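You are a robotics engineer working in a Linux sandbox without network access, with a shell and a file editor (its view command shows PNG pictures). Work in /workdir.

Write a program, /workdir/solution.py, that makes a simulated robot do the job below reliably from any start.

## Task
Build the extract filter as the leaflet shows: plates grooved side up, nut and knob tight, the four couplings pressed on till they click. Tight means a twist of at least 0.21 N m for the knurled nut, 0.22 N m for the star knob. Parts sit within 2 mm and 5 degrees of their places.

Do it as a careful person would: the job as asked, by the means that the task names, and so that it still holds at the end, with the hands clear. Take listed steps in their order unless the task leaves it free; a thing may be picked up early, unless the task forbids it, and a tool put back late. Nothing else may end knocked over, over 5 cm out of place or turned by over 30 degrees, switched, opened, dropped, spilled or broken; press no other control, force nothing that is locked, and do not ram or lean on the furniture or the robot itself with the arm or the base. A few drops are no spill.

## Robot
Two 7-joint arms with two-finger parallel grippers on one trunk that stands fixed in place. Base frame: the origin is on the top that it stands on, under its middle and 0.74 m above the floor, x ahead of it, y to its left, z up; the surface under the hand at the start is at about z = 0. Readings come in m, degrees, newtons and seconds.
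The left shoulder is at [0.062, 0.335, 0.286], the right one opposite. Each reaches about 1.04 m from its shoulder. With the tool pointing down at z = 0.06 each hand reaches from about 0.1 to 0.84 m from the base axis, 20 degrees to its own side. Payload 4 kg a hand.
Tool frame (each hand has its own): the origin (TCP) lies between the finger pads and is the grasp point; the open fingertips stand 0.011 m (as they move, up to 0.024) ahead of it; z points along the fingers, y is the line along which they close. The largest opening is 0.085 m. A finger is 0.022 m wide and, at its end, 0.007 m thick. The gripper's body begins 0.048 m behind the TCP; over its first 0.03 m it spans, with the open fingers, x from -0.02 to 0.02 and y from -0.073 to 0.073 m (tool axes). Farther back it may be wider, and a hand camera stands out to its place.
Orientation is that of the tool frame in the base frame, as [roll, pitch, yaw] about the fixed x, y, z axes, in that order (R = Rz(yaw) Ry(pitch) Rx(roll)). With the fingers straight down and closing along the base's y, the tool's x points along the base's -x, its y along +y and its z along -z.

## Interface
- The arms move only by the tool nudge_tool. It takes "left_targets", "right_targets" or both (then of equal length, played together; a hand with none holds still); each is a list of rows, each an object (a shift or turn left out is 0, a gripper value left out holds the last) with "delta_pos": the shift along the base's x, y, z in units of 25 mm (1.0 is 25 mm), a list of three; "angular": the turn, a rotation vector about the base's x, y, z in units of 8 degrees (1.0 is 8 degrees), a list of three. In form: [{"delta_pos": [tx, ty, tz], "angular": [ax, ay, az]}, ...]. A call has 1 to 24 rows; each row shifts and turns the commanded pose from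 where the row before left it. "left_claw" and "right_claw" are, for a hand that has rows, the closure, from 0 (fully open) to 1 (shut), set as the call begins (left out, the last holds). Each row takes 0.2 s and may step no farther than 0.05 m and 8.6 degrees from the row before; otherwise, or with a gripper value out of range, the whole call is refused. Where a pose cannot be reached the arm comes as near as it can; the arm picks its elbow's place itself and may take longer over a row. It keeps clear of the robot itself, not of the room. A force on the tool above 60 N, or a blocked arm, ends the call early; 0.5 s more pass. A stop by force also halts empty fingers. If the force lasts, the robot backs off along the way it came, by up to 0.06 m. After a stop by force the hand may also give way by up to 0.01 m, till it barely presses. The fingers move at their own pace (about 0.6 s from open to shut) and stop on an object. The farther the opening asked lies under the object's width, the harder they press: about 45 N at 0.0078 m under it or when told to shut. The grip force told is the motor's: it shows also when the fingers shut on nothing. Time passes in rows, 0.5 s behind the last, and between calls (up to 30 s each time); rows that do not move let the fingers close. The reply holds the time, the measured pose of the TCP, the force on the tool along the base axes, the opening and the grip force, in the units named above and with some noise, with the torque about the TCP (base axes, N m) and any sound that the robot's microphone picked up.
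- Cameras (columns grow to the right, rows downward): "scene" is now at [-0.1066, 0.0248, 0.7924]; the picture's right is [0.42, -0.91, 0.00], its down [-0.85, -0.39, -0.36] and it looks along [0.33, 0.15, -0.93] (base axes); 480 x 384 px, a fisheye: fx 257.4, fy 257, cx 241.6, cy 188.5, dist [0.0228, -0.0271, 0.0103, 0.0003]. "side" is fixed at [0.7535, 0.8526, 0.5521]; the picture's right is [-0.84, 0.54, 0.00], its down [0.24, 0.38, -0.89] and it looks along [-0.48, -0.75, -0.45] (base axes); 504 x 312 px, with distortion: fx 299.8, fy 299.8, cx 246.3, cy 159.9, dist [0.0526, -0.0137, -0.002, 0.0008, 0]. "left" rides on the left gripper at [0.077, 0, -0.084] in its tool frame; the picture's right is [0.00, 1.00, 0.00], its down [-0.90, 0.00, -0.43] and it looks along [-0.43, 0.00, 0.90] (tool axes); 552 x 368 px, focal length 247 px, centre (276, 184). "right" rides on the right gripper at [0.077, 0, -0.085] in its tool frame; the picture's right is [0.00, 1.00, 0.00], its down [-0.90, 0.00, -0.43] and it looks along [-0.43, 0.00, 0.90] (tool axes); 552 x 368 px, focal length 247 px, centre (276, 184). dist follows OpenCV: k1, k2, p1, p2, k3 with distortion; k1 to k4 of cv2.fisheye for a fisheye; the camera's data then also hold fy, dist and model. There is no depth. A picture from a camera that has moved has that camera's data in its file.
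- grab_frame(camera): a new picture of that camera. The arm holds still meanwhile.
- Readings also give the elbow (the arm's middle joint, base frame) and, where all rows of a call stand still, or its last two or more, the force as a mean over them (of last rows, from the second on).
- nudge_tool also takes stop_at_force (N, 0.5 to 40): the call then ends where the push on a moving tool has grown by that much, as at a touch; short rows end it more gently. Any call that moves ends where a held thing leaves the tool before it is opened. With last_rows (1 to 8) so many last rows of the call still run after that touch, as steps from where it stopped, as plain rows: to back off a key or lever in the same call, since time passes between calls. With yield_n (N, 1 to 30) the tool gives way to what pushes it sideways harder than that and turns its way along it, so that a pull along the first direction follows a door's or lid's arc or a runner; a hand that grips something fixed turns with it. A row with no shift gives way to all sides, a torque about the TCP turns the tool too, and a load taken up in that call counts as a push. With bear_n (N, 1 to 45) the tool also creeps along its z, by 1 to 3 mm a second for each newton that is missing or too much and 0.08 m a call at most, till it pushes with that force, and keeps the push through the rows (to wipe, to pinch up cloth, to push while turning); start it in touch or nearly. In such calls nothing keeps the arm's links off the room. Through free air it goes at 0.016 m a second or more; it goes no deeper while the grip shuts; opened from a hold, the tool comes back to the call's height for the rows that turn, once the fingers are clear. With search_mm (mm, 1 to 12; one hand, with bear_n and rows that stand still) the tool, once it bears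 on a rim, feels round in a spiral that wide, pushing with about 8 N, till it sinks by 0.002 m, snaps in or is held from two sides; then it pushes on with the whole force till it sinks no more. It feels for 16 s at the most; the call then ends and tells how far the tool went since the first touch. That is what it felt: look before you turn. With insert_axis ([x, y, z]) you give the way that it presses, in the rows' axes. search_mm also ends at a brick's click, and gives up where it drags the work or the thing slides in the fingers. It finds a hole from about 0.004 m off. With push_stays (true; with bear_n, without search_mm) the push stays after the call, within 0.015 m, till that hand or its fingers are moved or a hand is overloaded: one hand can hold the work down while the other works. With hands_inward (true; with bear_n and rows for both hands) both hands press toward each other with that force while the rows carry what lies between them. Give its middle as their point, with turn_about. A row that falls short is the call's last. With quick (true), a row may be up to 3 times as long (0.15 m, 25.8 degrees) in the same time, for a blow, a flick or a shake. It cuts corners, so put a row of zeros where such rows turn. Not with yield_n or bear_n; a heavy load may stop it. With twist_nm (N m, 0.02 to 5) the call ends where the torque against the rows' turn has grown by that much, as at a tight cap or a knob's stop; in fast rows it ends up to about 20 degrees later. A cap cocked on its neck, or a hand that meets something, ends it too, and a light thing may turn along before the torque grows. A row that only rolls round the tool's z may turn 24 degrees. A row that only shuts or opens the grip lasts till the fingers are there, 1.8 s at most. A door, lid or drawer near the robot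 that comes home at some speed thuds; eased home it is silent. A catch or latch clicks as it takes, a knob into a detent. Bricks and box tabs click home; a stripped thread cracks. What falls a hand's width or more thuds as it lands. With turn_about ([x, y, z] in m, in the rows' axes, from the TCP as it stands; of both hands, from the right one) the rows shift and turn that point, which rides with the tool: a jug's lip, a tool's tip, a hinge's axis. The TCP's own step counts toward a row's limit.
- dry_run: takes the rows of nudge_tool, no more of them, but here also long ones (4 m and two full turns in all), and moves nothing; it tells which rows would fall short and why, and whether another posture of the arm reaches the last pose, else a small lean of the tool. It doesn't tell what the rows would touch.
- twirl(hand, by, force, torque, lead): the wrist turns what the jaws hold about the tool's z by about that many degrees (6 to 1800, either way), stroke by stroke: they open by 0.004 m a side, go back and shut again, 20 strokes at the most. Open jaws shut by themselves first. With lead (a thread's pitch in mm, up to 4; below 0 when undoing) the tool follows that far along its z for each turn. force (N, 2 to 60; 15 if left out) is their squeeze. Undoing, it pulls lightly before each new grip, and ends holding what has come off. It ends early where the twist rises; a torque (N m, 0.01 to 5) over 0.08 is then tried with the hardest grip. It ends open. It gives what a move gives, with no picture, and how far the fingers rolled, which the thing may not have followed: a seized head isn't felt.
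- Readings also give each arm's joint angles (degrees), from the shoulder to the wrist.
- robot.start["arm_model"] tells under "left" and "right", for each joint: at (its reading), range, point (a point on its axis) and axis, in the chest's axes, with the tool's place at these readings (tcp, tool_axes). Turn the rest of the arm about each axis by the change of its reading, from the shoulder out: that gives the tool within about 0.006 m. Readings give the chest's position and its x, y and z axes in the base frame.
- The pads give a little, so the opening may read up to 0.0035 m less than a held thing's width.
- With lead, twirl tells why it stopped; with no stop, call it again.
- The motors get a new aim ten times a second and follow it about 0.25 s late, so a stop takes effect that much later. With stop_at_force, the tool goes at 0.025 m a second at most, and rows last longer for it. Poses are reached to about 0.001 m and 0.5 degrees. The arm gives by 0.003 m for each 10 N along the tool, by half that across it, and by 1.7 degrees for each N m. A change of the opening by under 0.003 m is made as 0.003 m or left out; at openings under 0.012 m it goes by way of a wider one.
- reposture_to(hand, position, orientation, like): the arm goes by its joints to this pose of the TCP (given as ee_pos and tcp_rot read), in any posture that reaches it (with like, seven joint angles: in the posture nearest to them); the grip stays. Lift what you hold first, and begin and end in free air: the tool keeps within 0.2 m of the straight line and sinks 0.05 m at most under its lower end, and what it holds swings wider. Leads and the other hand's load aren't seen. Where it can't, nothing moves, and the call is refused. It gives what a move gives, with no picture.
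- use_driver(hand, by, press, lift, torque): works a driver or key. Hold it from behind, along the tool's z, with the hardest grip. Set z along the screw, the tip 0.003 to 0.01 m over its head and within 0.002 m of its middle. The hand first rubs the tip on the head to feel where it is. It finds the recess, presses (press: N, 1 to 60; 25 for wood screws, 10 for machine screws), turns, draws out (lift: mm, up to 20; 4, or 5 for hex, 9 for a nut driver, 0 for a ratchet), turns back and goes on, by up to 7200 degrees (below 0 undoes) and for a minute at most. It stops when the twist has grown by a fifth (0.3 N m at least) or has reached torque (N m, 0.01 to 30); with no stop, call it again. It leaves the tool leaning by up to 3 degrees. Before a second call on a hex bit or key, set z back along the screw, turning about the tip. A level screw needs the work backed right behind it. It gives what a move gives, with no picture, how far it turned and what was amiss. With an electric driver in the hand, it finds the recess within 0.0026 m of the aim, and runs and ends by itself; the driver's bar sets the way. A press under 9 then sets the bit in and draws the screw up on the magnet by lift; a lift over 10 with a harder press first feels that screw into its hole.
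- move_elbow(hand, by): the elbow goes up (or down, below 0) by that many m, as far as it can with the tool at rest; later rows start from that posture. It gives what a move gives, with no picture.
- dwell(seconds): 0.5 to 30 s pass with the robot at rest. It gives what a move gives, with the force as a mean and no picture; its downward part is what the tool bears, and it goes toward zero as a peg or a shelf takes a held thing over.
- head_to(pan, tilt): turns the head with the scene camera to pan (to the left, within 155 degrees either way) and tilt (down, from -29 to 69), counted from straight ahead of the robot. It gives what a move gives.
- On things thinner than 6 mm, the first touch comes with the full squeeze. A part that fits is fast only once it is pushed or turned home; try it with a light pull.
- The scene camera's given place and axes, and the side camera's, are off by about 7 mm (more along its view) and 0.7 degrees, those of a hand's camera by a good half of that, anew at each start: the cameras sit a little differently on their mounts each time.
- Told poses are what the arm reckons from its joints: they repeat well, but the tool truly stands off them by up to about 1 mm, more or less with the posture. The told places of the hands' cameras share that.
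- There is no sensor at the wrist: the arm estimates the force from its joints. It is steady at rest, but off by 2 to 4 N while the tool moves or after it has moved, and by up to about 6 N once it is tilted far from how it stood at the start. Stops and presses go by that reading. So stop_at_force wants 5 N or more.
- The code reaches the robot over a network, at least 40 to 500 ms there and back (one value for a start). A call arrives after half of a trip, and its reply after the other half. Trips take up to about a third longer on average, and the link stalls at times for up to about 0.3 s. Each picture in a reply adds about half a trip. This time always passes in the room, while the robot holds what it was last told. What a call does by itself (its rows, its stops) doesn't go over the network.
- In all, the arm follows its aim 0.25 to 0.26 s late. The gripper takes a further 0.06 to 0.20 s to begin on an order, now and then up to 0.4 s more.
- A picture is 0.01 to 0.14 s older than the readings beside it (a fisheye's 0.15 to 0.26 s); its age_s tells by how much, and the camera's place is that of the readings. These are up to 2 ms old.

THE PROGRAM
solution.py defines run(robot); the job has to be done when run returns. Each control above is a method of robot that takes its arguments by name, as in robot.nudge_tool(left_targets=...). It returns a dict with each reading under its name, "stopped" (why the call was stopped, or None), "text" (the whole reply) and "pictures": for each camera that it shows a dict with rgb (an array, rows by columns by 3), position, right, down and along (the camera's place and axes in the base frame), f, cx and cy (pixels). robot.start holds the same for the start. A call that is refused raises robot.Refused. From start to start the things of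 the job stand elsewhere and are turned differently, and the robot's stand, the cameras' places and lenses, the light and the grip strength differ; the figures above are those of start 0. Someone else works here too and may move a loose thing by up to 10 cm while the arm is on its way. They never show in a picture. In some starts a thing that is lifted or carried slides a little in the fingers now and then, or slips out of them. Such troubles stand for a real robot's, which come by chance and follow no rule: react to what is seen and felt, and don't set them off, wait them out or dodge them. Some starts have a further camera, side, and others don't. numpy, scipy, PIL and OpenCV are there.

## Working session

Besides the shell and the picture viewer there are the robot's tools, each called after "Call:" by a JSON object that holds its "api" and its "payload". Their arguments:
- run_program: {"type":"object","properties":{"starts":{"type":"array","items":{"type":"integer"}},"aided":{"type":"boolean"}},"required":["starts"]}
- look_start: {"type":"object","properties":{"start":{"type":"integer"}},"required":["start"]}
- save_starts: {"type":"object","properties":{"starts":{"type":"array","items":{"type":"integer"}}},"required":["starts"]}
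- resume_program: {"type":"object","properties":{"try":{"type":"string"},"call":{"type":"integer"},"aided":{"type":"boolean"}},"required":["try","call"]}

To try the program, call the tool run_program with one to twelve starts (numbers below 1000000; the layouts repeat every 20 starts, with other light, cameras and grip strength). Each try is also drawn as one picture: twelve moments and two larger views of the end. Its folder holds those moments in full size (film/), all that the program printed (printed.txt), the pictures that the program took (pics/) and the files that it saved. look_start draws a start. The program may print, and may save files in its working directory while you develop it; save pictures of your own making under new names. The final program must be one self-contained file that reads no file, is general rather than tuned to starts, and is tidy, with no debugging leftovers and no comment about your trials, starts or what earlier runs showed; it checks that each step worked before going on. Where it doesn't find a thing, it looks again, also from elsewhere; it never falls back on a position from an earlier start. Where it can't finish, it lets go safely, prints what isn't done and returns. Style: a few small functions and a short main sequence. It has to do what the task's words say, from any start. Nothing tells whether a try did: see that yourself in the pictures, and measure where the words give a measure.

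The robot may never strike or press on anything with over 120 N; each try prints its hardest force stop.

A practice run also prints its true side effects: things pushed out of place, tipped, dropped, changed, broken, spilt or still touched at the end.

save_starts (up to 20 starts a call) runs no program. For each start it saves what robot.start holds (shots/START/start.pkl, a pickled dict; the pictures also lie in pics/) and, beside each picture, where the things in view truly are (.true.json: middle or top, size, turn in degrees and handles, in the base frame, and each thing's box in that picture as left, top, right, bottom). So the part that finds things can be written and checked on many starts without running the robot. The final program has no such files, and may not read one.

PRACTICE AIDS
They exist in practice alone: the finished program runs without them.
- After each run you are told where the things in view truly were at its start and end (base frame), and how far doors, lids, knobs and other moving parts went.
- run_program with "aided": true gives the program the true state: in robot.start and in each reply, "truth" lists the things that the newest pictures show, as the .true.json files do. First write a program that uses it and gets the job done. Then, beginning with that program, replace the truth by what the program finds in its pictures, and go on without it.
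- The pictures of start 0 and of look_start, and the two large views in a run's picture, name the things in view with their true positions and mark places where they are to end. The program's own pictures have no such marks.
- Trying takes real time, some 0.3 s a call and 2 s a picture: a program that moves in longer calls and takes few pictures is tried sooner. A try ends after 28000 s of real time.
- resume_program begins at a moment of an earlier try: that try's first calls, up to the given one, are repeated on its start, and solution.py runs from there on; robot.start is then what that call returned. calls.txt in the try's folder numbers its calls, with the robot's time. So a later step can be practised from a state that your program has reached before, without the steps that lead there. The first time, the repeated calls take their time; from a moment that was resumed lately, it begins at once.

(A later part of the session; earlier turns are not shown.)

```bash
cd /workdir; cat src/a_head.py src/c_motion.py
```

```text
"""Builds the extract filter: stacks plates and pads, closes the bell and presses on the couplings.

Lengths are in metres and angles in degrees.
"""
import itertools
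from collections import Counter
from contextlib import suppress
from copy import copy
from dataclasses import dataclass, field, replace

import cv2
import numpy as np
from scipy.ndimage import map_coordinates, maximum_filter1d
from scipy.optimize import least_squares, minimize
from scipy.spatial.transform import Rotation

X, Y, UP = np.eye(3)
CIRCLE = np.array([[np.cos(a), np.sin(a)] for a in np.linspace(0, 2 * np.pi, 48, endpoint=False)])


class Setback(Exception):
    """A step did not work."""


def require(condition, complaint):
    if not condition:
        raise Setback(complaint)


def heading(angle):
    return np.array([np.cos(np.radians(angle)), np.sin(np.radians(angle)), 0])


def bearing(direction):
    return np.degrees(np.arctan2(direction[1], direction[0]))


def at_height(point, height):
    return np.array([point[0], point[1], height])


def turn(axes, angles):
    return Rotation.from_euler(axes, angles, degrees=True).as_matrix()


def facing(yaw, tilt):
    """Tool axes of a hand that points down; tilt > 0 leans it to the yaw's side, camera uppermost."""
    return turn("ZY", [yaw, tilt + 180])


def angle_between(axes, other):
    return np.degrees(Rotation.from_matrix(axes @ other.T).magnitude())


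# ---------------------------------------------------------------- the kit

@dataclass(frozen=True)
class Kind:
    name: str
    colour: str
    circles: tuple       # (radius, height) of the circles whose outline shows that colour
    height: float = 0
    width: float = 0     # across the grip
    tips: float = 0      # how far above its foot the fingertips take it
    leans: tuple = (0,)  # tilts of the hand with which it can be put in its place, the best first
    tilts: tuple = (0, 15, -15, 30, -30, -35, 40, -40, 50, 55, 60)  # those with which it can be taken
    yaws: tuple = (0, 180)  # likewise where it lies, from the way its axis points
    pattern: tuple = ()  # height, radii and least contrast of the face that tells its two ends apart
    lies: bool = False
    soft: bool = False


GREEN = Kind("green plate", "green", ((0.029, 0), (0.029, 0.01)), 0.01, 0.058, 0.0015, (50, 60),
             pattern=(0.01, (0.009, 0.026), 0.025))
ORANGE = replace(GREEN, name="orange plate", colour="orange")
PAD = Kind("filter pad", "pale", ((0.029, 0), (0.029, 0.004)), 0.0038, 0.058, -0.004, (50, 60))
STRAY_PAD = replace(PAD, name="stray filter pad", tips=0, leans=(0, 15, -15, 30), tilts=(0, 15, -15, 30))
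DISC = Kind("pressure disc", "grey", ((0.029, 0.01),), 0.01, 0.058, 0.0015, (50, 60))
NUT = Kind("knurled nut", "brass", ((0.016, 0), (0.016, 0.014)), 0.014, 0.032, 0.002)
BELL = Kind("bell", "dark", ((0.0365, 0.1075), (0.0365, 0.116)), 0.135, 0.028, 0.121, (15, 0, 30))
WASHER = Kind("sealing washer", "red", ((0.011, 0), (0.011, 0.008)), 0.008, 0.022, 0.0015, (30, 15, 40, 50), soft=True)
KNOB = Kind("star knob", "dark", ((0.01, 0), (0.0183, 0.0145), (0.018, 0.022)), 0.025, 0.037, 0.004)
GAUGE = Kind("gauge", "pale", ((0.0218, 0.041),), 0.043, 0.044, 0.028, (15, 30, -15, 40))
CAP = Kind("drain cap", "dark", ((0.0107, 0), (0.0107, 0.0225)), 0.024, 0.022, 0.008, (15, 30, -15, 40),
           pattern=(0, (0.001, 0.008), 0.06))
RED_TAIL = Kind("red tail", "red", ((0.011, 0), (0.011, 0.024)), 0.048, 0.022, 0.017, (50, 55, 60, -30, -35, -40),
                lies=True)
BLUE_TAIL = replace(RED_TAIL, name="blue tail", colour="blue")
FALLEN = {  # how parts show and are taken when they lie anyhow
    KNOB: {"tips": 0.019, "circles": ((0.01, 0), (0.01, 0.014), (0.0187, 0.0145), (0.018, 0.024))},
    GAUGE: {"tips": 0.035, "circles": ((0.011, 0), (0.011, 0.027), (0.0218, 0.028), (0.0218, 0.042)), "colour": "neutral"},
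    BELL: {"tips": 0.112, "circles": ((0.036, 0), (0.0365, 0.116), (0.014, 0.116), (0.014, 0.135)), "colour": "neutral",
           "width": 0.073},
    CAP: {"tips": 0.016}, NUT: {"tips": 0.007}, WASHER: {"tips": 0.004}}
FINGERTIPS = Kind("shut fingertips", "dark", ((0, 0),))

STACK = [GREEN, PAD, ORANGE, PAD, GREEN, PAD, ORANGE, PAD, GREEN, PAD, DISC]
PORTS = {GAUGE: 0.075, CAP: -0.075, RED_TAIL: 0.125, BLUE_TAIL: -0.125}  # along the base, from the rod
KIT = STACK + [NUT, BELL, WASHER, KNOB] + list(PORTS)
KINDS = {kind.name: kind for kind in KIT + [STRAY_PAD]}

SEAL = Kind("seal of the base", "red", ((0.038, 0.028),))
IN_MARK = Kind("red mark of the base", "red", ((0.011, 0.028), (0.011, 0.031)))
OUT_MARK = replace(IN_MARK, name="blue mark of the base", colour="blue")
MARKS = {SEAL: 0, IN_MARK: PORTS[RED_TAIL], OUT_MARK: PORTS[BLUE_TAIL]}

TRAY_TOP, PEG_SEAT, PEG_TOP = 0.0055, 0.017, 0.026
BASE_TOP, PORT_SEAT, STACK_SEAT, SPIGOT_TOP, SHOULDER, ROD_TIP = 0.028, 0.032, 0.036, 0.044, 0.125, 0.179
POSTS = np.array([[0, 0], [0.06, 0.33], [0.06, -0.33]])  # where the robot's head and arms stand on the table


@dataclass(eq=False)
class Part:
    kind: Kind
    foot: np.ndarray  # middle of the face that goes downward on the filter
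    axis: np.ndarray = field(default_factory=UP.copy)
    match: float = 0  # how well the picture showed it

    def points(self, circles=None):
        across = np.linalg.svd(self.axis[None])[2][1:]
        return np.vstack([self.foot + height * self.axis + radius * CIRCLE @ across
                          for radius, height in circles or self.kind.circles])

    def middle(self):
        return self.foot + self.axis * np.mean([height for _, height in self.kind.circles])

    def upright(self):
        return self.axis[2] > 0.99

    def tumbled(self):
        return not self.upright() and not self.kind.lies

    def radius(self):
        return max(radius for radius, _ in self.kind.circles)

    def moved(self, shift):
        return replace(self, foot=self.foot + shift)

    def turned(self, axes, pivot=0):
        return replace(self, foot=pivot + axes @ (self.foot - pivot), axis=axes @ self.axis)

    def upended(self):
        return replace(self, foot=self.foot + self.kind.height * self.axis, axis=-self.axis)

    def bottom(self):
        circles = self.kind.circles + ((self.kind.circles[0][0], 0),)
        return self.foot[2] + min(height * self.axis[2] - radius * np.hypot(*self.axis[:2]) for radius, height in circles)


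def apart(part, other):
    return np.linalg.norm(part.middle()[:2] - other.middle()[:2])


# ---------------------------------------------------------------- moving

UPPER_ARM, FOREARM, WRIST = 0.4208, 0.3144, 0.3095
JOINT_LIMITS = np.array([175, 126, 175, 145, 175, 117, 175])
WIDEST, CLEARANCE, TOUCH = 0.085, 0.025, 7
STILL = {"delta_pos": [0, 0, 0]}


def tip_reach(opening):
    """How far the fingertips stand ahead of the TCP."""
    return np.sqrt(0.057**2 - (opening / 2 - 0.0055)**2) - 0.0324


def hand_spheres(opening):
    """Spheres (x, y, z, radius in the tool frame) that cover the gripper, its camera and the wrist."""
    y, z = opening / 2, tip_reach(opening)
    half = [(0.007, y + 0.004, z - 0.004, 0.0045), (-0.007, y + 0.004, z - 0.004, 0.0045),
            (0.005, y + 0.007, z - 0.015, 0.008), (-0.005, y + 0.007, z - 0.015, 0.008),
            (0, y + 0.006, z - 0.031, 0.012), (0, y + 0.014, z - 0.054, 0.018), (0, y / 2 + 0.036, -0.055, 0.016),
            (0, y / 4 + 0.048, -0.08, 0.015), (0, 0.015, -0.068, 0.022), (-0.042, 0.008, -0.098, 0.018),
            (-0.042, 0.008, -0.112, 0.016), (0.053, 0.028, -0.157, 0.021)]
    middle = [(0.082, 0, -0.097, 0.02), (0.055, 0, -0.108, 0.012), (0.053, 0, -0.157, 0.021), (0, 0, -0.11, 0.04),
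              (0, 0, -0.15, 0.042), (0, 0, -0.19, 0.046), (0, 0, -0.23, 0.048), (0, 0, -0.27, 0.052),
              (0, 0, -WRIST, 0.055)]
    return np.array(half + [(a, -b, c, radius) for a, b, c, radius in half] + middle)


def box(middle, top, radius=0, half=(0, 0), along=X):
    """An upright obstacle: a rectangle of these half sides, grown by the radius."""
    return [middle[0], middle[1], along[0], along[1], *half, radius, top]


def distances(boxes, spheres):
    """Gaps between each sphere (x, y, z, radius) and each box."""
    x, y, cos, sin, length, width, radius, top = np.array(boxes).T
    dx, dy, above = spheres[:, :1] - x, spheres[:, 1:2] - y, spheres[:, 2:3] - top

    def outside(a, b):
        return np.hypot(np.maximum(a, 0), np.maximum(b, 0)) + np.minimum(np.maximum(a, b), 0)

    beside = outside(abs(dx * cos + dy * sin) - length, abs(dy * cos - dx * sin) - width) - radius
    return outside(beside, above) - spheres[:, 3:]


class Hand:
    """One arm with its gripper and camera."""

    def __init__(self, robot, side):
        self.robot, self.side = robot, side
        self.mirror = 1 if side == "left" else -1
        self.shoulder = np.array([0.06, 0.33 * self.mirror, 0.286])
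        self.signs = np.array([-self.mirror, 1, self.mirror, 1, self.mirror, 1, self.mirror])
        self.mount = np.zeros(6)    # the camera's shift and turn from its told place
        self.table_colour = None    # as this camera shows it
        self.rod = None             # as this arm reckons it
        self.rod_axes = np.eye(3)   # the attitude in which it measured that
        self.load = None            # the held part, in the tool frame
        self.taken_with = None      # the attitude in which it was taken up
        self.sounds = ""
        self.read(robot.start)

    def read(self, reply):
        self.reply = reply
        self.position = np.array(reply[self.side + "_ee_pos"])
        self.axes = turn("xyz", reply[self.side + "_tcp_rot"])
        self.joints = np.array(reply[self.side + "_joint angles"])
        self.opening = reply[self.side + "_opening"]
        self.squeeze = reply[self.side + "_finger_force"]
        self.force = np.array(reply[self.side + "_contact_force"])
        self.sounds += str(reply.get("heard", ""))

    def look(self):
        return Picture(self.robot.grab_frame(camera=self.side)["pictures"][self.side], self)

    def held(self):
        return self.load.turned(self.axes).moved(self.position)

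    def hold(self, part):
        self.load = part.moved(-self.position).turned(self.axes.T)

    def forward(self, joints):
        """Tool position and axes at these joint angles."""
        angles = joints * self.signs
        upper = turn("ZY", angles[:2])
        fore = upper @ turn("ZY", angles[2:4])
        axes = fore @ turn("ZYZ", angles[4:] + [0, 0, 180])
        return self.shoulder + UPPER_ARM * upper[:, 2] + FOREARM * fore[:, 2] + WRIST * axes[:, 2], axes

    def posture(self, position, axes):
        """Joint angles with the elbow straight up, the degrees that they have to spare, and the forearm's direction."""
        x, y, z = position - WRIST * axes[:, 2] - self.shoulder
        bend = (x * x + y * y + z * z - UPPER_ARM**2 - FOREARM**2) / (2 * UPPER_ARM * FOREARM)
        elbow = np.arccos(np.clip(bend, -1, 1))
        lean = np.arctan2(np.hypot(x, y), z) - np.arctan2(FOREARM * np.sin(elbow), UPPER_ARM + FOREARM * bend)
        swing, lean, elbow = np.degrees([np.arctan2(y, x), lean, elbow])
        fore = turn("ZY", [swing, lean + elbow])
        w = fore.T @ axes
        wrist = np.degrees([np.arctan2(w[1, 2], w[0, 2]), np.arccos(np.clip(w[2, 2], -1, 1)), np.arctan2(-w[2, 1], w[2, 0])])
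        joints = np.array([swing, lean, 0, elbow, *wrist]) * self.signs
        spare = (JOINT_LIMITS - abs(joints)) * [0.5, 1, 1, 2, 0.3, 1, 0.5]
        return joints, min(*spare, elbow - 20, wrist[1] - 12, 95 + self.mirror * swing), fore[:, 2]

    def in_posture(self):
        """Whether the elbow and the wrist are bent about as planned."""
        return abs(self.posture(self.position, self.axes)[0] - self.joints)[3:6].max() < 90

    def ease(self, position, axes, opening, boxes):
        """Above zero if the hand can come down to this pose: the lesser of spare degrees and half millimetres of room."""
        heights = np.linspace(position[2], max(0.22, position[2] + 0.08), 3)
        joints, spares, (fore, *_) = zip(*(self.posture(at_height(position, height), axes) for height in heights))
        spare = min(*spares, 90 - np.ptp(joints, axis=0).max())
        spheres = hand_spheres(opening)
        spheres[:, :3] = position + spheres[:, :3] @ axes.T
        arm = [[*position - WRIST * axes[:, 2] - back * fore, 0.055] for back in np.linspace(0, FOREARM, 6)[1:]]
        room = 2000 * min(distances(boxes, np.vstack([spheres, arm])).min(), 0.04)
        return min(spare, room) + 0.03 * max(spare, room)

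    def play(self, rows, **options):
        """Runs rows; tells whether they ran to their end."""
        for first in range(0, len(rows), 24):
            self.read(self.robot.nudge_tool(**{self.side + "_targets": rows[first:first + 24]}, **options))
            self.check_grip()
            if self.reply["stopped"]:
                return False
        return True

    def check_grip(self):
        if self.load and (abs(self.opening - self.load.kind.width) > 0.006 or "left the tool" in str(self.reply["stopped"])):
            name, self.load = self.load.kind.name, None
            raise Setback(f"the {name} is not in the fingers")

    def rows(self, poses, step=0.045):
        """Rows that lead from the present pose through these."""
        rows = []
        for (position, axes), (next_position, next_axes) in zip([(self.position, self.axes)] + poses, poses):
            shift = next_position - position
            spin = Rotation.from_matrix(next_axes @ axes.T).as_rotvec(degrees=True)
            count = int(max(np.linalg.norm(shift) / step, np.linalg.norm(spin) / 8.4)) + 1
            rows += [{"delta_pos": list(shift / count / 0.025), "angular": list(spin / count / 8)}] * count
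        return rows

    def follow(self, poses, step=0.045, **options):
        """Moves through these poses; tells whether the tool got to the last."""
        position, axes = poses[-1]
        return (all(self.play(self.rows(poses[first:first + 14], step), **options) for first in range(0, len(poses), 14))
                and np.linalg.norm(self.position - position) < 0.005 and angle_between(self.axes, axes) < 3)

    def move(self, position, axes=None, **options):
        return self.follow([(position, self.axes if axes is None else axes)], **options)

    def rise(self, height):
        return self.move(self.position + height * UP)

    def carry(self, foot, step=0.045):
        """Brings the held part's foot there; tells whether it touched nothing on the way."""
        shift = foot - self.held().foot
        shift[:2] -= np.clip(shift[:2] / 2, -0.0005, 0.0005)  # the arm's own scatter is only half made up for
        return self.move(self.position + shift, step=step, stop_at_force=TOUCH)

    def feel(self, force):
        """Presses the held part down, feeling round for the way on."""
        self.play([STILL] * 2, bear_n=force, search_mm=3, insert_axis=[0, 0, -1])

    def open(self, width):
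        self.play([STILL], **{self.side + "_claw": float(np.clip(1 - width / WIDEST, 0, 1))})

    def clear_height(self, position, axes, boxes):
        """The least height over this place at which the hand and its load keep clear of the table and the low boxes."""
        spheres = hand_spheres(self.opening)
        if self.load:
            heights = np.linspace(0, self.load.kind.height, 4)
            spheres = np.vstack([spheres] + [[*self.load.foot + h * self.load.axis, self.load.radius()] for h in heights])
        low = np.vstack([boxes[boxes[:, -1] < 0.3], box((0, 0), 0, radius=2)])
        offsets, reach = spheres[:, :3] @ axes.T, spheres[:, 3:] + CLEARANCE
        beside = distances(low, np.array([[*(position + offset)[:2], -1, 0] for offset in offsets])).clip(0)
        return (low[:, -1] + np.sqrt((reach**2 - beside**2).clip(0)) - offsets[:, 2:])[beside < reach].max()

    def route(self, position, axes, boxes, pull):
        """Poses that swing over the boxes to this one or above it, drawn that far toward the shoulder on the way."""
        start = self.joints if self.in_posture() else self.posture(self.position, self.axes)[0]
        change = self.posture(position, axes)[0] - start
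        shares = np.sin(np.linspace(0, np.pi / 2, int(abs(change).max() / 5) + 4))[:, None]**2
        path, attitudes = map(np.array, zip(*map(self.forward, start + shares * change)))
        path += (1 - shares) * (self.position - path[0]) + shares * (position - path[-1])
        path += pull * np.sin(np.pi * shares) * [heading(bearing(self.shoulder - point)) for point in path]
        attitudes[0], attitudes[-1] = self.axes, axes
        heights = np.maximum(maximum_filter1d([self.clear_height(*pose, boxes) for pose in zip(path, attitudes)], 3),
                             self.position[2] + shares[:, 0] * (position[2] - self.position[2]))
        path[:, 2] = np.minimum(np.maximum.accumulate(heights), np.maximum.accumulate(heights[::-1])[::-1])
        return list(zip(path, attitudes))

    def swing(self, position, axes, boxes):
        """Takes the easiest route toward this pose; tells whether the tool is then at it or straight above it."""
        def merit(route):
            eases = np.minimum(8, [self.ease(*pose, self.opening, boxes) for pose in route])
            return eases.min() + eases.mean() - 5 * max(point[2] for point, _ in route)

        route = max((self.route(position, axes, boxes, pull) for pull in (0, 0.06, 0.12, 0.2, -0.08, -0.16)), key=merit)
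        above = route[-1][0]
        if not self.follow(route) and np.linalg.norm(self.position - above) < 0.05:
            self.move(above, axes)
        return np.linalg.norm(self.position - above) < 0.02

    def reposture(self, position, axes):
        """Takes the planned posture by the joints, well above this pose, if the arm allows it."""
        self.move(at_height(self.position, max(0.33, self.position[2])))
        high = at_height(position, max(0.3, position[2] + 0.03))
        with suppress(self.robot.Refused):
            self.read(self.robot.reposture_to(hand=self.side, position=list(high), like=list(self.posture(high, axes)[0]),
                                              orientation=list(Rotation.from_matrix(axes).as_euler("xyz", degrees=True))))

    def travel(self, position, axes, boxes):
        """Goes to this pose, and feels its way down to it where the room is tight."""
        if not (self.in_posture() and self.swing(position, axes, boxes) and self.in_posture()):
            self.reposture(position, axes)
            require(self.swing(position, axes, boxes), f"the {self.side} arm found no way to its place")
        if np.linalg.norm(self.position - position) > 0.003:
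            require(self.move(position, axes, stop_at_force=2 * TOUCH), f"the {self.side} hand did not reach its place")
```

```bash
cd /workdir; cat src/b_vision.py
```

```text
# ---------------------------------------------------------------- seeing

class Picture:
    """A picture of a hand's camera."""

    def __init__(self, shot, hand):
        self.hand, self.rgb, self.scores, self.veiled = hand, shot["rgb"], None, False
        self.focal, self.centre = shot["f"], np.array([shot["cx"], shot["cy"]])
        self.told_position = np.array(shot["position"])
        self.told_axes = Rotation.from_matrix(np.array([shot["right"], shot["down"], shot["along"]]).T).as_matrix()

    def pose(self):
        mount = self.hand.mount
        return (self.told_position + self.told_axes @ mount[:3],
                self.told_axes @ Rotation.from_rotvec(mount[3:]).as_matrix())

    def project(self, points):
        position, axes = self.pose()
        local = (points - position) @ axes
        return local[..., :2] / np.maximum(local[..., 2:], 1e-3) * self.focal + self.centre

    def locate(self, pixels, height):
        position, axes = self.pose()
        rays = (pixels - self.centre) @ axes.T[:2] + self.focal * axes.T[2]
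        return position + rays * (height - position[2]) / rays[..., 2:]

    def veil(self, boxes):
        """Marks the pixels that show these boxes, so that they count neither for nor against a part."""
        rows, columns = self.rgb.shape[:2]
        pixels = np.stack(np.meshgrid(np.arange(2, columns, 4), np.arange(2, rows, 4)), axis=-1)
        points = np.array([self.locate(pixels, height) for height in (0, PEG_TOP)])
        within = distances(boxes, np.pad(points.reshape(-1, 3), ((0, 0), (0, 1)))).min(axis=1) < 0
        self.veiled = cv2.resize(within.reshape(points.shape[:3]).any(axis=0).view(np.uint8), (columns, rows)) > 0

    def score(self, colour):
        """Above zero where the picture has that colour; the table's brown sets the white balance."""
        if self.scores is None:
            smooth = cv2.GaussianBlur(self.rgb.astype(np.float32), (0, 0), 0.7)
            red, light, blue = np.log((smooth + 8) / (self.hand.table_colour + 8)).astype(np.float32).transpose(2, 0, 1)
            warm, pink = red - blue + 0.3, red + blue - 2 * light - 0.02
            tint = np.interp(light, [-0.7, -0.2, 0.25, 1.25], [0.24, 0.16, 0.16, 0.56])
            plain = np.minimum(tint - abs(warm), 0.2 - abs(pink))
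            glare = (smooth[..., 1] - self.hand.table_colour[1]) / (255 - self.hand.table_colour[1]) - 0.75
            self.scores = {
                "table": np.min([0.16 - abs(warm - 0.33), 0.09 - abs(pink), light + 0.9, 0.4 - light], axis=0),
                "green": np.minimum(-0.27 - pink, -0.6 * pink - warm),
                "orange": np.min([warm - 0.51, 0.2 * warm - pink, 0.4 * warm + pink], axis=0),
                "brass": np.maximum(np.min([-0.22 - pink, -0.4 * warm - pink, warm + 0.4 * pink], axis=0), glare),
                "red": np.min([pink - 0.15, pink - 0.3 * warm, warm - 0.1], axis=0),
                "blue": np.minimum(-0.25 - warm, pink + 0.02),
                "tray": np.minimum(-0.2 - warm, 0.02 - pink),
                "pale": np.minimum(plain, 0.4 * (light - 0.05)),
                "grey": np.minimum(plain, 0.4 * (light + 0.35)),
                "dark": np.maximum(np.minimum(plain, 0.4 * (0.15 - light)), 0.4 * (-1 - light)),
            }
            self.scores.update(ground=np.maximum(self.scores["table"], self.scores["tray"]), light=light,
                               neutral=np.maximum(self.scores["grey"], self.scores["dark"]))
        return self.scores[colour]

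    def sample(self, colour, pixels):
        """The colour's score at these pixels; NaN outside the picture."""
        return map_coordinates(self.score(colour), [pixels[..., 1], pixels[..., 0]], order=1, cval=np.nan)

    def outline(self, part):
        """The part's outermost pixel in each direction."""
        pixels = self.project(part.points())
        return pixels[(pixels @ CIRCLE.T).argmax(axis=0)]

    def area(self, part):
        return 1 + cv2.contourArea(self.outline(part).astype(np.float32))

    def edges(self, part, reach):
        """Where the part's colour ends nearest to its outline, as extents in each direction; NaN where it doesn't."""
        outline, steps = self.outline(part), np.arange(-reach, reach + 0.1, 0.5)
        scores = self.sample(part.kind.colour, outline[:, None] + steps[:, None] * CIRCLE[:, None])
        inner, outer = scores[:, :-1], scores[:, 1:]
        ends = (inner > 0) & (outer <= 0)
        offsets = np.where(ends, steps[:-1] + 0.5 * inner / np.where(ends, inner - outer, 1), np.inf)
        nearest = offsets[np.arange(len(CIRCLE)), abs(offsets).argmin(axis=1)]
        return np.where(np.isfinite(nearest), (outline * CIRCLE).sum(axis=1) + nearest, np.nan)

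    def misfit(self, part, edges):
        return (self.outline(part) * CIRCLE).sum(axis=1) - edges

    def contrast(self, part):
        """By how much more the part's silhouette shows its colour than a band around it does."""
        circles = np.rint(self.project(part.points()).clip(-999, 999)).astype(np.int32).reshape(-1, len(CIRCLE), 2)
        within = np.zeros(self.rgb.shape[:2], np.uint8)
        for first in range(len(circles)):
            cv2.fillConvexPoly(within, cv2.convexHull(np.vstack(circles[first:first + 2])), 1)
        around = cv2.dilate(within, np.ones((3, 3), np.uint8), iterations=int(0.3 * part.radius() * self.pixels_per_metre(part)))
        coloured = (self.score(part.kind.colour) > 0).view(np.uint8) * np.uint8(2 - self.veiled)
        return (cv2.mean(coloured, within)[0] - cv2.mean(coloured, around - within)[0]) / 2

    def pixels_per_metre(self, part):
        return self.focal / np.linalg.norm(part.middle() - self.pose()[0])


def fit(picture, part, reach=0.004, level=True):
    """Slides the part's outline onto the picture's edges, on its level or else across the line of sight."""
    scale = picture.pixels_per_metre(part)
    slides = np.linalg.svd([UP if level else part.middle() - picture.pose()[0]])[2][1:] / scale
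    for pixels in (max(3, reach * scale), 3):
        edges = picture.edges(part, pixels)
        found = np.isfinite(edges)
        if found.sum() < 10:
            return replace(part, match=0)
        *slide, swell = least_squares(lambda p: picture.misfit(part.moved(p[:2] @ slides), edges)[found] + p[2],
                                      np.zeros(3), loss="soft_l1", f_scale=0.3, xtol=1e-3, ftol=1e-3).x
        part = part.moved(slide @ slides)
    agreeing = abs(picture.misfit(part, edges) + np.clip(swell, -0.7, 0.7)) < 0.6 + 0.0012 * scale
    in_picture = np.isfinite(picture.sample(part.kind.colour, picture.outline(part) + 2 * CIRCLE))
    return replace(part, match=agreeing.sum() / max(in_picture.sum(), agreeing.sum(), 30))


def standing(kind, middle):
    part = Part(kind, np.zeros(3))
    return part.moved(middle - part.middle())


def laid_out(picture, kind, middle):
    """The part whose middle lies there; a tail points where its barb hides a strip of the ground."""
    if not kind.lies:
        return standing(kind, middle)
    directions = np.array([heading(angle) for angle in range(0, 360, 5)])

    def hidden(aside):
        line = directions[:, None] * np.linspace(0.02, 0.034, 8)[:, None] + aside * np.cross(UP, directions)[:, None]
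        return np.nan_to_num(np.clip(0.25 - picture.sample("ground", picture.project(middle + line)) / 0.12, 0, 1)).mean(axis=1)

    strips = hidden(0) - (hidden(0.01) + hidden(-0.01)) / 2
    weights = np.clip(strips - 0.5 * strips.max(), 0, None) * (directions @ directions[strips.argmax()] > 0.8)
    axis = heading(bearing(weights @ directions))
    return Part(kind, middle - 0.012 * axis, axis, 0.4 + 0.7 * strips.max())


def patches(picture, colour, height):
    """The middle, taken to be at that height, and the area in pixels of each patch of that colour."""
    mask = (picture.score(colour) > 0).astype(np.uint8)
    cores = cv2.morphologyEx(mask, cv2.MORPH_OPEN, cv2.getStructuringElement(cv2.MORPH_ELLIPSE, (7, 7)))
    for contour in sum((cv2.findContours(blobs, cv2.RETR_EXTERNAL, cv2.CHAIN_APPROX_SIMPLE)[0] for blobs in (mask, cores)), ()):
        blob = cv2.moments(cv2.convexHull(contour))
        if blob["m00"] >= 25:
            middle = picture.locate(np.array([blob["m10"], blob["m01"]]) / blob["m00"], height)
            if np.linalg.norm(middle - picture.pose()[0]) < 0.75 and np.linalg.norm(POSTS - middle[:2], axis=1).min() > 0.055:
                yield middle, blob["m00"]


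def spot(picture, kind, floor=0.0):
    """Things of that kind which the picture shows on this level."""
    height = floor + (kind.width / 2 if kind.lies else Part(kind, np.zeros(3)).middle()[2])
    parts = []
    for middle, area in patches(picture, kind.colour, height):
        part = laid_out(picture, kind, middle)
        if 0.4 < area / picture.area(part) < 1.8:
            part = fit(picture, part)
            if kind.lies:
                laid = laid_out(picture, kind, part.middle())
                part = replace(laid, match=min(laid.match, fit(picture, laid).match))
            if part.match > 0.5 and all(apart(part, other) > 0.005 for other in parts):
                parts.append(part)
    return parts


def ground_share(picture, pixels, part):
    """The share of these pixels that show the table or the tray; for a pad on its peg, only the tray."""
    ground = picture.sample("tray" if part.kind is PAD else "ground", pixels)
    return (ground > -0.02).sum() / max(1, np.isfinite(ground).sum())


def stands_free(picture, part):
    """Whether the ground shows around the part, as it doesn't around a drawing."""
    around = picture.outline(part) + (2 + 0.006 * picture.pixels_per_metre(part)) * CIRCLE
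    return ground_share(picture, around, part) > 0.4


def is_there(picture, part):
    """Whether the picture shows the part's outline, or at least something that hides the ground within it."""
    outline = picture.outline(part)
    within = outline + 0.35 * (outline.mean(axis=0) - outline)
    seen = fit(picture, part, 0.006, level=False)
    return seen.match > 0.3 and apart(seen, part) < 0.004 or ground_share(picture, within, part) < 0.2


def has_stayed(pictures, part):
    """Whether any of the pictures shows the part where it was left."""
    return any(seen.match > 0.6 and apart(seen, part) < 0.004 for seen in (fit(picture, part) for picture in pictures))


def gather(pictures, wanted, known=()):
    """The known parts, and those of the wanted ones that the pictures agree about best."""
    def support(part):
        return part.kind is PAD, part.match + sum(other.match**3 for other in sightings if other.kind is part.kind
                                                  and apart(other, part) < 0.012 and other.axis @ part.axis > 0.95)

    sightings = [part for picture in pictures for kind in dict.fromkeys(wanted)
                 for part in spot(picture, kind, PEG_SEAT * (kind is PAD)) if stands_free(picture, part)]
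    parts, missing = list(known), list(wanted)
    for part in sorted(sightings, key=support, reverse=True):
        if part.kind in missing and all(apart(part, other) > max(part.radius(), other.radius()) for other in parts):
            parts.append(part)
            missing.remove(part.kind)
    return parts


def fallen(kind):
    return replace(STRAY_PAD if kind is PAD else kind, **FALLEN.get(kind, {}))


def clues(pictures, kind):
    """Places where the pictures show a patch of about that kind's colour and size, those that most agree about first."""
    places = []
    for picture, model in itertools.product(pictures, (fallen(kind), kind)):
        for middle, area in patches(picture, model.colour, min(0.03, model.width / 2)):
            part = standing(model, middle)
            if 0.25 < area / picture.area(part) < 2.5 and stands_free(picture, part):
                places.append(middle)
    return sorted(places, key=lambda place: -np.exp(-(np.linalg.norm(places - place, axis=1) / kind.width)**2).sum())


def agreement(pictures, part, boxes):
    """How well the pictures show the part's silhouette; less if it floats, leans or runs into a box."""
    core = 0.8 * min(part.radius(), part.kind.height / 2)
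    spine = np.array([[*part.foot + height * part.axis, core] for height in (core, part.kind.height - core)])
    return (np.mean([picture.contrast(part) for picture in pictures]) - 3 * part.bottom() + 0.04 * part.axis[2]**64
            + 10 * min(0, distances(boxes, spine).min()))


def settle(pictures, part, boxes):
    """Shifts and turns the part till it agrees best with these pictures."""
    def posed(change):
        trial = part.turned(Rotation.from_rotvec(0.3 * change[3:] @ across).as_matrix(), part.middle())
        return trial.moved(at_height(0.3 * part.radius() * change, abs(0.004 * change[2]) - trial.bottom()))

    across = np.linalg.svd(part.axis[None])[2][1:]
    best = minimize(lambda change: -agreement(pictures, posed(change), boxes), np.zeros(5), method="Nelder-Mead",
                    options={"initial_simplex": np.eye(6)[:, 1:], "maxfev": 180})
    return replace(posed(best.x), match=-best.fun)


def pattern_shown(picture, part):
    """Above zero if the picture shows the grooves or the hole that the part should have toward it, below zero if not."""
    height, radii, least = part.kind.pattern
    rings = picture.sample("light", picture.project(part.points([(radius, height) for radius in np.linspace(*radii, 24)])))
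    toward = picture.pose()[0] - part.middle()
    facing_it = (1 if height else -1) * part.axis @ toward / np.linalg.norm(toward)
    return max(0, facing_it - 0.15) * np.nan_to_num(np.median(rings.reshape(24, -1), axis=1).std() - least)


def pose_of(pictures, guess, boxes):
    """The part near the guessed one, standing, lying or upended, as it agrees best with these pictures."""
    def best_placed(way):
        steps = 0.7 * way.radius() * np.arange(-2, 3)
        trials = [way.moved(at_height(place - way.middle() + [x, y, 0], -way.bottom())) for x in steps for y in steps]
        return max((replace(trial, match=agreement(pictures, trial, boxes)) for trial in trials), key=lambda part: part.match)

    for picture in pictures:
        picture.veil(boxes)
    kind, place = guess.kind, guess.middle()
    place = np.median([place] + [min((middle for middle, _ in patches(picture, kind.colour, place[2])), default=place,
                                     key=lambda middle: np.linalg.norm(middle - place)) for picture in pictures], axis=0)
    axes = [turn("ZY", [yaw, tilt]) @ UP for tilt, step in ((0, 360), (25, 60), (80, 30), (180, 360)) for yaw in range(0, 360, step)]
    rough = sorted((best_placed(Part(kind, place, axis)) for axis in axes), key=lambda part: part.match)
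    part = max((settle(pictures, trial, boxes) for trial in rough[-5:]), key=lambda part: part.match)
    if len(kind.circles) > 2:
        return part
    return max((part, part.upended()), key=lambda way: sum(pattern_shown(picture, way) for picture in pictures)
               if kind.pattern else way.axis @ guess.axis)  # both have the same silhouette


def table_colour(pictures):
    """The median colour of the ground in front of the robot."""
    ground = np.array([[x, y, 0] for x in np.arange(0, 0.45, 0.01) for y in np.arange(-0.4, 0.5, 0.01)])
    colours = []
    for picture in pictures:
        columns, rows = picture.project(ground).astype(int).T
        seen = (columns >= 0) & (columns < picture.rgb.shape[1]) & (rows >= 0) & (rows < picture.centre[1])
        colours.append(picture.rgb[rows[seen], columns[seen]])
    return np.median(np.vstack(colours), axis=0)
```

```bash
cd /workdir; cat src/d_place.py
```

```text
# ---------------------------------------------------------------- the workplace

STATIONS = [((0.36, 0.52), (0.38, 0.32), (0.3, 0.12)), ((0.22, 0.5), (0.5, 0.45), (0.46, 0.2), (0.26, 0.2), (0.36, 0.02))]
EASY, OUT_OF_REACH = 3, -12  # degrees of ease
CELL = 0.005
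GRID = np.stack(np.meshgrid(np.arange(-0.2, 0.9, CELL), np.arange(-0.8, 0.8, CELL), 0, indexing="ij"), axis=-1)[:, :, 0]


def part_box(part):
    if part.upright() or not part.kind.lies:
        return box(part.foot, 2 * part.foot[2] - part.bottom() + part.kind.height, part.radius())
    half = part.kind.height / 2
    return box(part.foot + half * part.axis, 2 * part.radius(), half=(half, part.radius()), along=part.axis)


def beneath(boxes, part):
    return distances(boxes, np.array([[*part.middle()[:2], -1, 0]]))[0] < 0


def plan_view(pictures, colour):
    """The cells of the grid on the table's plane that any picture shows in that colour."""
    return np.any([np.nan_to_num(picture.sample(colour, picture.project(GRID))) > 0 for picture in pictures], axis=0)


def bench_boxes(bare, rod):
    """The higher bench that overhangs the table's right edge, with the things on it."""
    xs, ys = GRID[:, 0, 0], GRID[0, :, 1]
    shares = bare[(xs > 0.15) & (xs < rod[0] + 0.38)].mean(axis=0)
    edge = ys[(np.gradient(shares) > 0.1) & (ys < rod[1] - 0.5)].max(initial=ys[0]) + 0.036
    return [box((0.3, edge - 0.5), 0.17, half=(1, 0.5)), box((0.3, edge - 0.53), 0.27, half=(1, 0.5))]


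def leaflet_boxes(bare, rod):
    """Steps that cover the leaflet, which leans back from where it hides the table behind the base."""
    def rim(margin):
        return ([(-margin, side, 0) for side in np.linspace(-0.2, 0.2, 21)]
                + [(depth, side * (0.21 + margin), 0) for depth in (0.01, 0.02, 0.03, 0.04) for side in (-1, 1)])

    places = GRID[(abs(GRID[..., 0] - rod[0] - 0.2) < 0.1) & (abs(GRID[..., 1] - rod[1]) < 0.15)]
    ways = []
    for angle in range(-16, 17, 2):
        cells = np.rint((places[:, None] + np.array(rim(0.008) + rim(-0.008)) @ turn("Z", angle).T - GRID[0, 0]) / CELL)
        around, within = np.split(bare[cells[..., 0].astype(int), cells[..., 1].astype(int)], 2, axis=1)
        contrast = around.mean(axis=1) - within.mean(axis=1)
        ways.append((contrast.max(), places[contrast > contrast.max() - 0.01].mean(axis=0), heading(angle)))
    contrast, foot, back = max(ways, key=lambda way: way[0])
    require(contrast > 0.4, "the leaflet is not to be seen")
    return [box(foot + back * (depth + 0.16) / 2, 1.75 * depth + 0.025, half=((0.16 - depth) / 2 + 0.003, 0.216), along=back)
            for depth in np.linspace(0, 0.14, 11)]


def base_boxes(rod, along):
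    """The block, the rod, the spigots and the feet."""
    return ([box(rod, BASE_TOP, half=(0.142, 0.043), along=along), box(rod, ROD_TIP, 0.005)]
            + [box(rod + port * along, SPIGOT_TOP, 0.005) for port in PORTS.values()]
            + [box(rod + foot * along, 0.012, half=(0.013, 0.06), along=along) for foot in (-0.093, 0.093)])


def tray_boxes(blue):
    blue = cv2.morphologyEx(blue.astype(np.uint8), cv2.MORPH_OPEN, np.ones((3, 3)))
    boxes = []
    for contour in cv2.findContours(blue, cv2.RETR_EXTERNAL, cv2.CHAIN_APPROX_SIMPLE)[0]:
        if cv2.contourArea(contour) > 400:
            middle, sides, angle = cv2.minAreaRect(GRID[contour[:, 0, 1], contour[:, 0, 0], :2].astype(np.float32))
            boxes.append(box(middle, TRAY_TOP, half=np.array(sides) / 2, along=heading(angle)))
    return boxes


def find_base(pictures):
    """Where the rod stands, and the way along the base to its red mark."""
    seals = [part for picture in pictures for part in spot(picture, SEAL)]
    marks = [part for picture in pictures for part in spot(picture, IN_MARK) + spot(picture, OUT_MARK)]
    for seal in sorted(seals, key=lambda part: -part.match):
        ways = [(mark.foot - seal.foot) / MARKS[mark.kind] for mark in marks if abs(apart(mark, seal) - 0.125) < 0.008]
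        if len(ways) > 1:
            return seal.foot, heading(bearing(np.median(ways, axis=0)))
    raise Setback("the base is not to be seen")


def calibrate(hand, pictures, rod, along):
    """Sets the camera's mount so that all these pictures agree about the base; gives the base's direction."""
    def mark(kind, change):
        return Part(kind, rod + [*change[:2], 0] + MARKS[kind] * heading(bearing(along) + np.degrees(change[2])))

    fits = [(picture, fit(picture, mark(kind, np.zeros(3)), 0.01)) for picture in pictures for kind in MARKS]
    views = [(picture, part.kind, picture.edges(part, 3)) for picture, part in fits if part.match > 0.6]
    require(len(views) > 5, f"the {hand.side} camera saw too little of the base")
    spread = np.array([0.0025] * 3 + [0.005] * 3 + [0.01, 0.01, 0.03])

    def misfits(unknowns):
        hand.mount, change = np.split(unknowns[:9] * spread, [6])
        swell = dict(zip(MARKS, unknowns[9:]))
        return np.concatenate([0.7 * unknowns] + [np.nan_to_num(picture.misfit(mark(kind, change), edges) + swell[kind])
                                                  for picture, kind, edges in views])

    best = least_squares(misfits, np.zeros(12), loss="soft_l1", f_scale=0.7, xtol=1e-4, ftol=1e-4).x[:9] * spread
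    hand.mount = best[:6]
    return heading(bearing(along) + np.degrees(best[8]))


class Table:
    """The two hands and what they know of the things on the table."""

    def __init__(self, robot):
        self.hands = [Hand(robot, "left"), Hand(robot, "right")]
        self.rod = self.along = None
        self.furniture, self.fixed = [], []  # boxes for what is only in the way, and for what parts stand on
        self.loose, self.to_do = [], list(KIT)
        self.failed = []                     # hands and attitudes that have been tried on the present part
        self.searched = []                   # kinds, with places where they have been sought in vain
        self.surveys, self.overview = 0, []

    def boxes(self, hand, part=None):
        """What is in this hand's way, but for the part and what it stands on."""
        arms = [box(other.shoulder, 0.36 if other is hand else 0.8, 0.05 if other is hand else 0.07) for other in self.hands]
        things = np.array(self.fixed + [part_box(other) for other in self.loose] + [box((0, 0), 1, 0.06)] + arms)
        return np.vstack([things[~beneath(things, part)] if part else things, *self.furniture])

    def park(self, hand):
        position = np.array([0.34, 0.56 * hand.mirror, 0.4])
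        if np.linalg.norm(hand.position - position) > 0.02:
            hand.travel(position, facing(90 * hand.mirror, 12), self.boxes(hand))

    def go(self, hand, position, axes):
        for other in self.hands:
            if other is not hand:
                self.park(other)
        hand.travel(position, axes, self.boxes(hand))

    def look_from(self, hand, position, axes):
        self.go(hand, position, axes)
        return hand.look()

    def sweep(self):
        """Pictures of the whole table, from other places than the last time."""
        self.surveys += 1
        pictures = []
        for hand in self.hands:
            own = [self.look_from(hand, np.array([x, y * hand.mirror, 0.38]), facing(90 * hand.mirror, 12))
                   for x, y in STATIONS[(self.surveys - 1) % 2]]
            if hand.table_colour is None:
                hand.table_colour = table_colour(own)
            pictures += own
        self.overview = list(pictures)
        return pictures

    def missing(self):
        """The kinds that are still to be fitted and whose place is not known."""
        return list((Counter(self.to_do) - Counter(PAD if part.kind is STRAY_PAD else part.kind for part in self.loose)).elements())

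    def taken_up(self):
        """Boxes in which no stray part can lie."""
        return ([thing for thing in self.fixed + self.furniture if thing[-1] > PEG_TOP]
                + [part_box(part) for part in self.loose] + [box(post, 1, 0.05) for post in POSTS])

    def note(self, part):
        """Adds a loose part, set on the nearest level that there is beneath it."""
        levels = [0, *np.array(self.fixed)[beneath(self.fixed, part), -1]] + [PEG_SEAT] * (part.kind is STRAY_PAD)
        floor = min(levels, key=lambda level: abs(level - part.bottom()))
        self.loose.append(replace(part.moved((floor - part.bottom()) * UP), kind=PAD if floor == PEG_SEAT else part.kind))

    def look_closely(self, guess):
        """The part as it lies near the guessed place, by pictures from several sides."""
        def views(hand):
            boxes, poses = self.boxes(hand), []
            for yaw in range(0, 360, 60):
                ways = [(at_height(place + back * heading(yaw), size + height), facing(yaw, tilt))
                        for back, height, tilt in ((0.04, 0.04, 15), (0, 0.06, 0), (0, 0.14, -10))]
                poses += [way for way in ways if hand.ease(*way, WIDEST, boxes) > EASY][:1]
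            return hand, sorted(poses, key=lambda pose: hand.posture(*pose)[0][6])

        place, size = guess.middle(), max(guess.kind.height, guess.kind.width)
        hand, poses = max(map(views, self.hands), key=lambda way: len(way[1]) + 5 * way[0].mirror * place[1])
        pictures = [self.look_from(hand, *pose) for pose in poses]
        from_afar = sorted(self.overview, key=lambda picture: -picture.contrast(guess))
        return pose_of((pictures + from_afar)[:max(2, len(pictures))], guess, self.taken_up())

    def take_stock(self, pictures):
        """Maps the furniture, the base, the tray with its pegs and the loose parts."""
        bare = plan_view(pictures, "table")
        self.furniture = bench_boxes(bare, self.rod) + leaflet_boxes(bare, self.rod)
        self.loose = gather(pictures, self.to_do)
        self.fixed = base_boxes(self.rod, self.along) + tray_boxes(plan_view(pictures, "tray"))
        self.fixed += [box(part.foot, PEG_TOP, 0.011) for part in self.loose if part.kind is PAD]

    def get_bearings(self):
        """Finds the base, calibrates both cameras on it and maps the table."""
        pictures = self.sweep()
        self.rod, self.along = find_base(pictures)
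        self.take_stock(pictures)
        if len(self.loose) < len(KIT):
            pictures += self.sweep()
            self.take_stock(pictures)
        self.along = heading(bearing(sum(self.sight_rod(hand, pictures) for hand in self.hands[::-1])))
        self.take_stock(pictures)

    def sight_rod(self, hand, pictures):
        """Calibrates the camera and measures the rod in the attitude in which this hand will stack."""
        plate = Part(GREEN, at_height(self.rod, STACK_SEAT))
        hand.rod_axes = placing(self, hand, plate, 50)[1]
        position, yaw = grip_position(plate, hand.rod_axes), bearing(hand.rod_axes[:, 0])
        views = [(at_height(self.rod, 0.23), facing(yaw + side, 0)) for side in (90, -90)]
        views = [view for view in views + [(at_height(position, 0.3), hand.rod_axes)]
                 if hand.ease(*view, WIDEST, self.boxes(hand)) > 0] + [(at_height(position, 0.22), hand.rod_axes)]
        close = [self.look_from(hand, *view) for view in views]
        require(hand.move(at_height(position, SHOULDER + 0.02), hand.rod_axes, stop_at_force=TOUCH), "the rod is in the way")
        close.append(hand.look())
        hand.rise(0.08)
        along = calibrate(hand, [picture for picture in pictures if picture.hand is hand] + close, self.rod, self.along)
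        seal = fit(close[-1], Part(SEAL, self.rod), 0.01)
        require(seal.match > 0.5, "the seal is not to be seen")
        hand.rod = seal.foot
        return along
```

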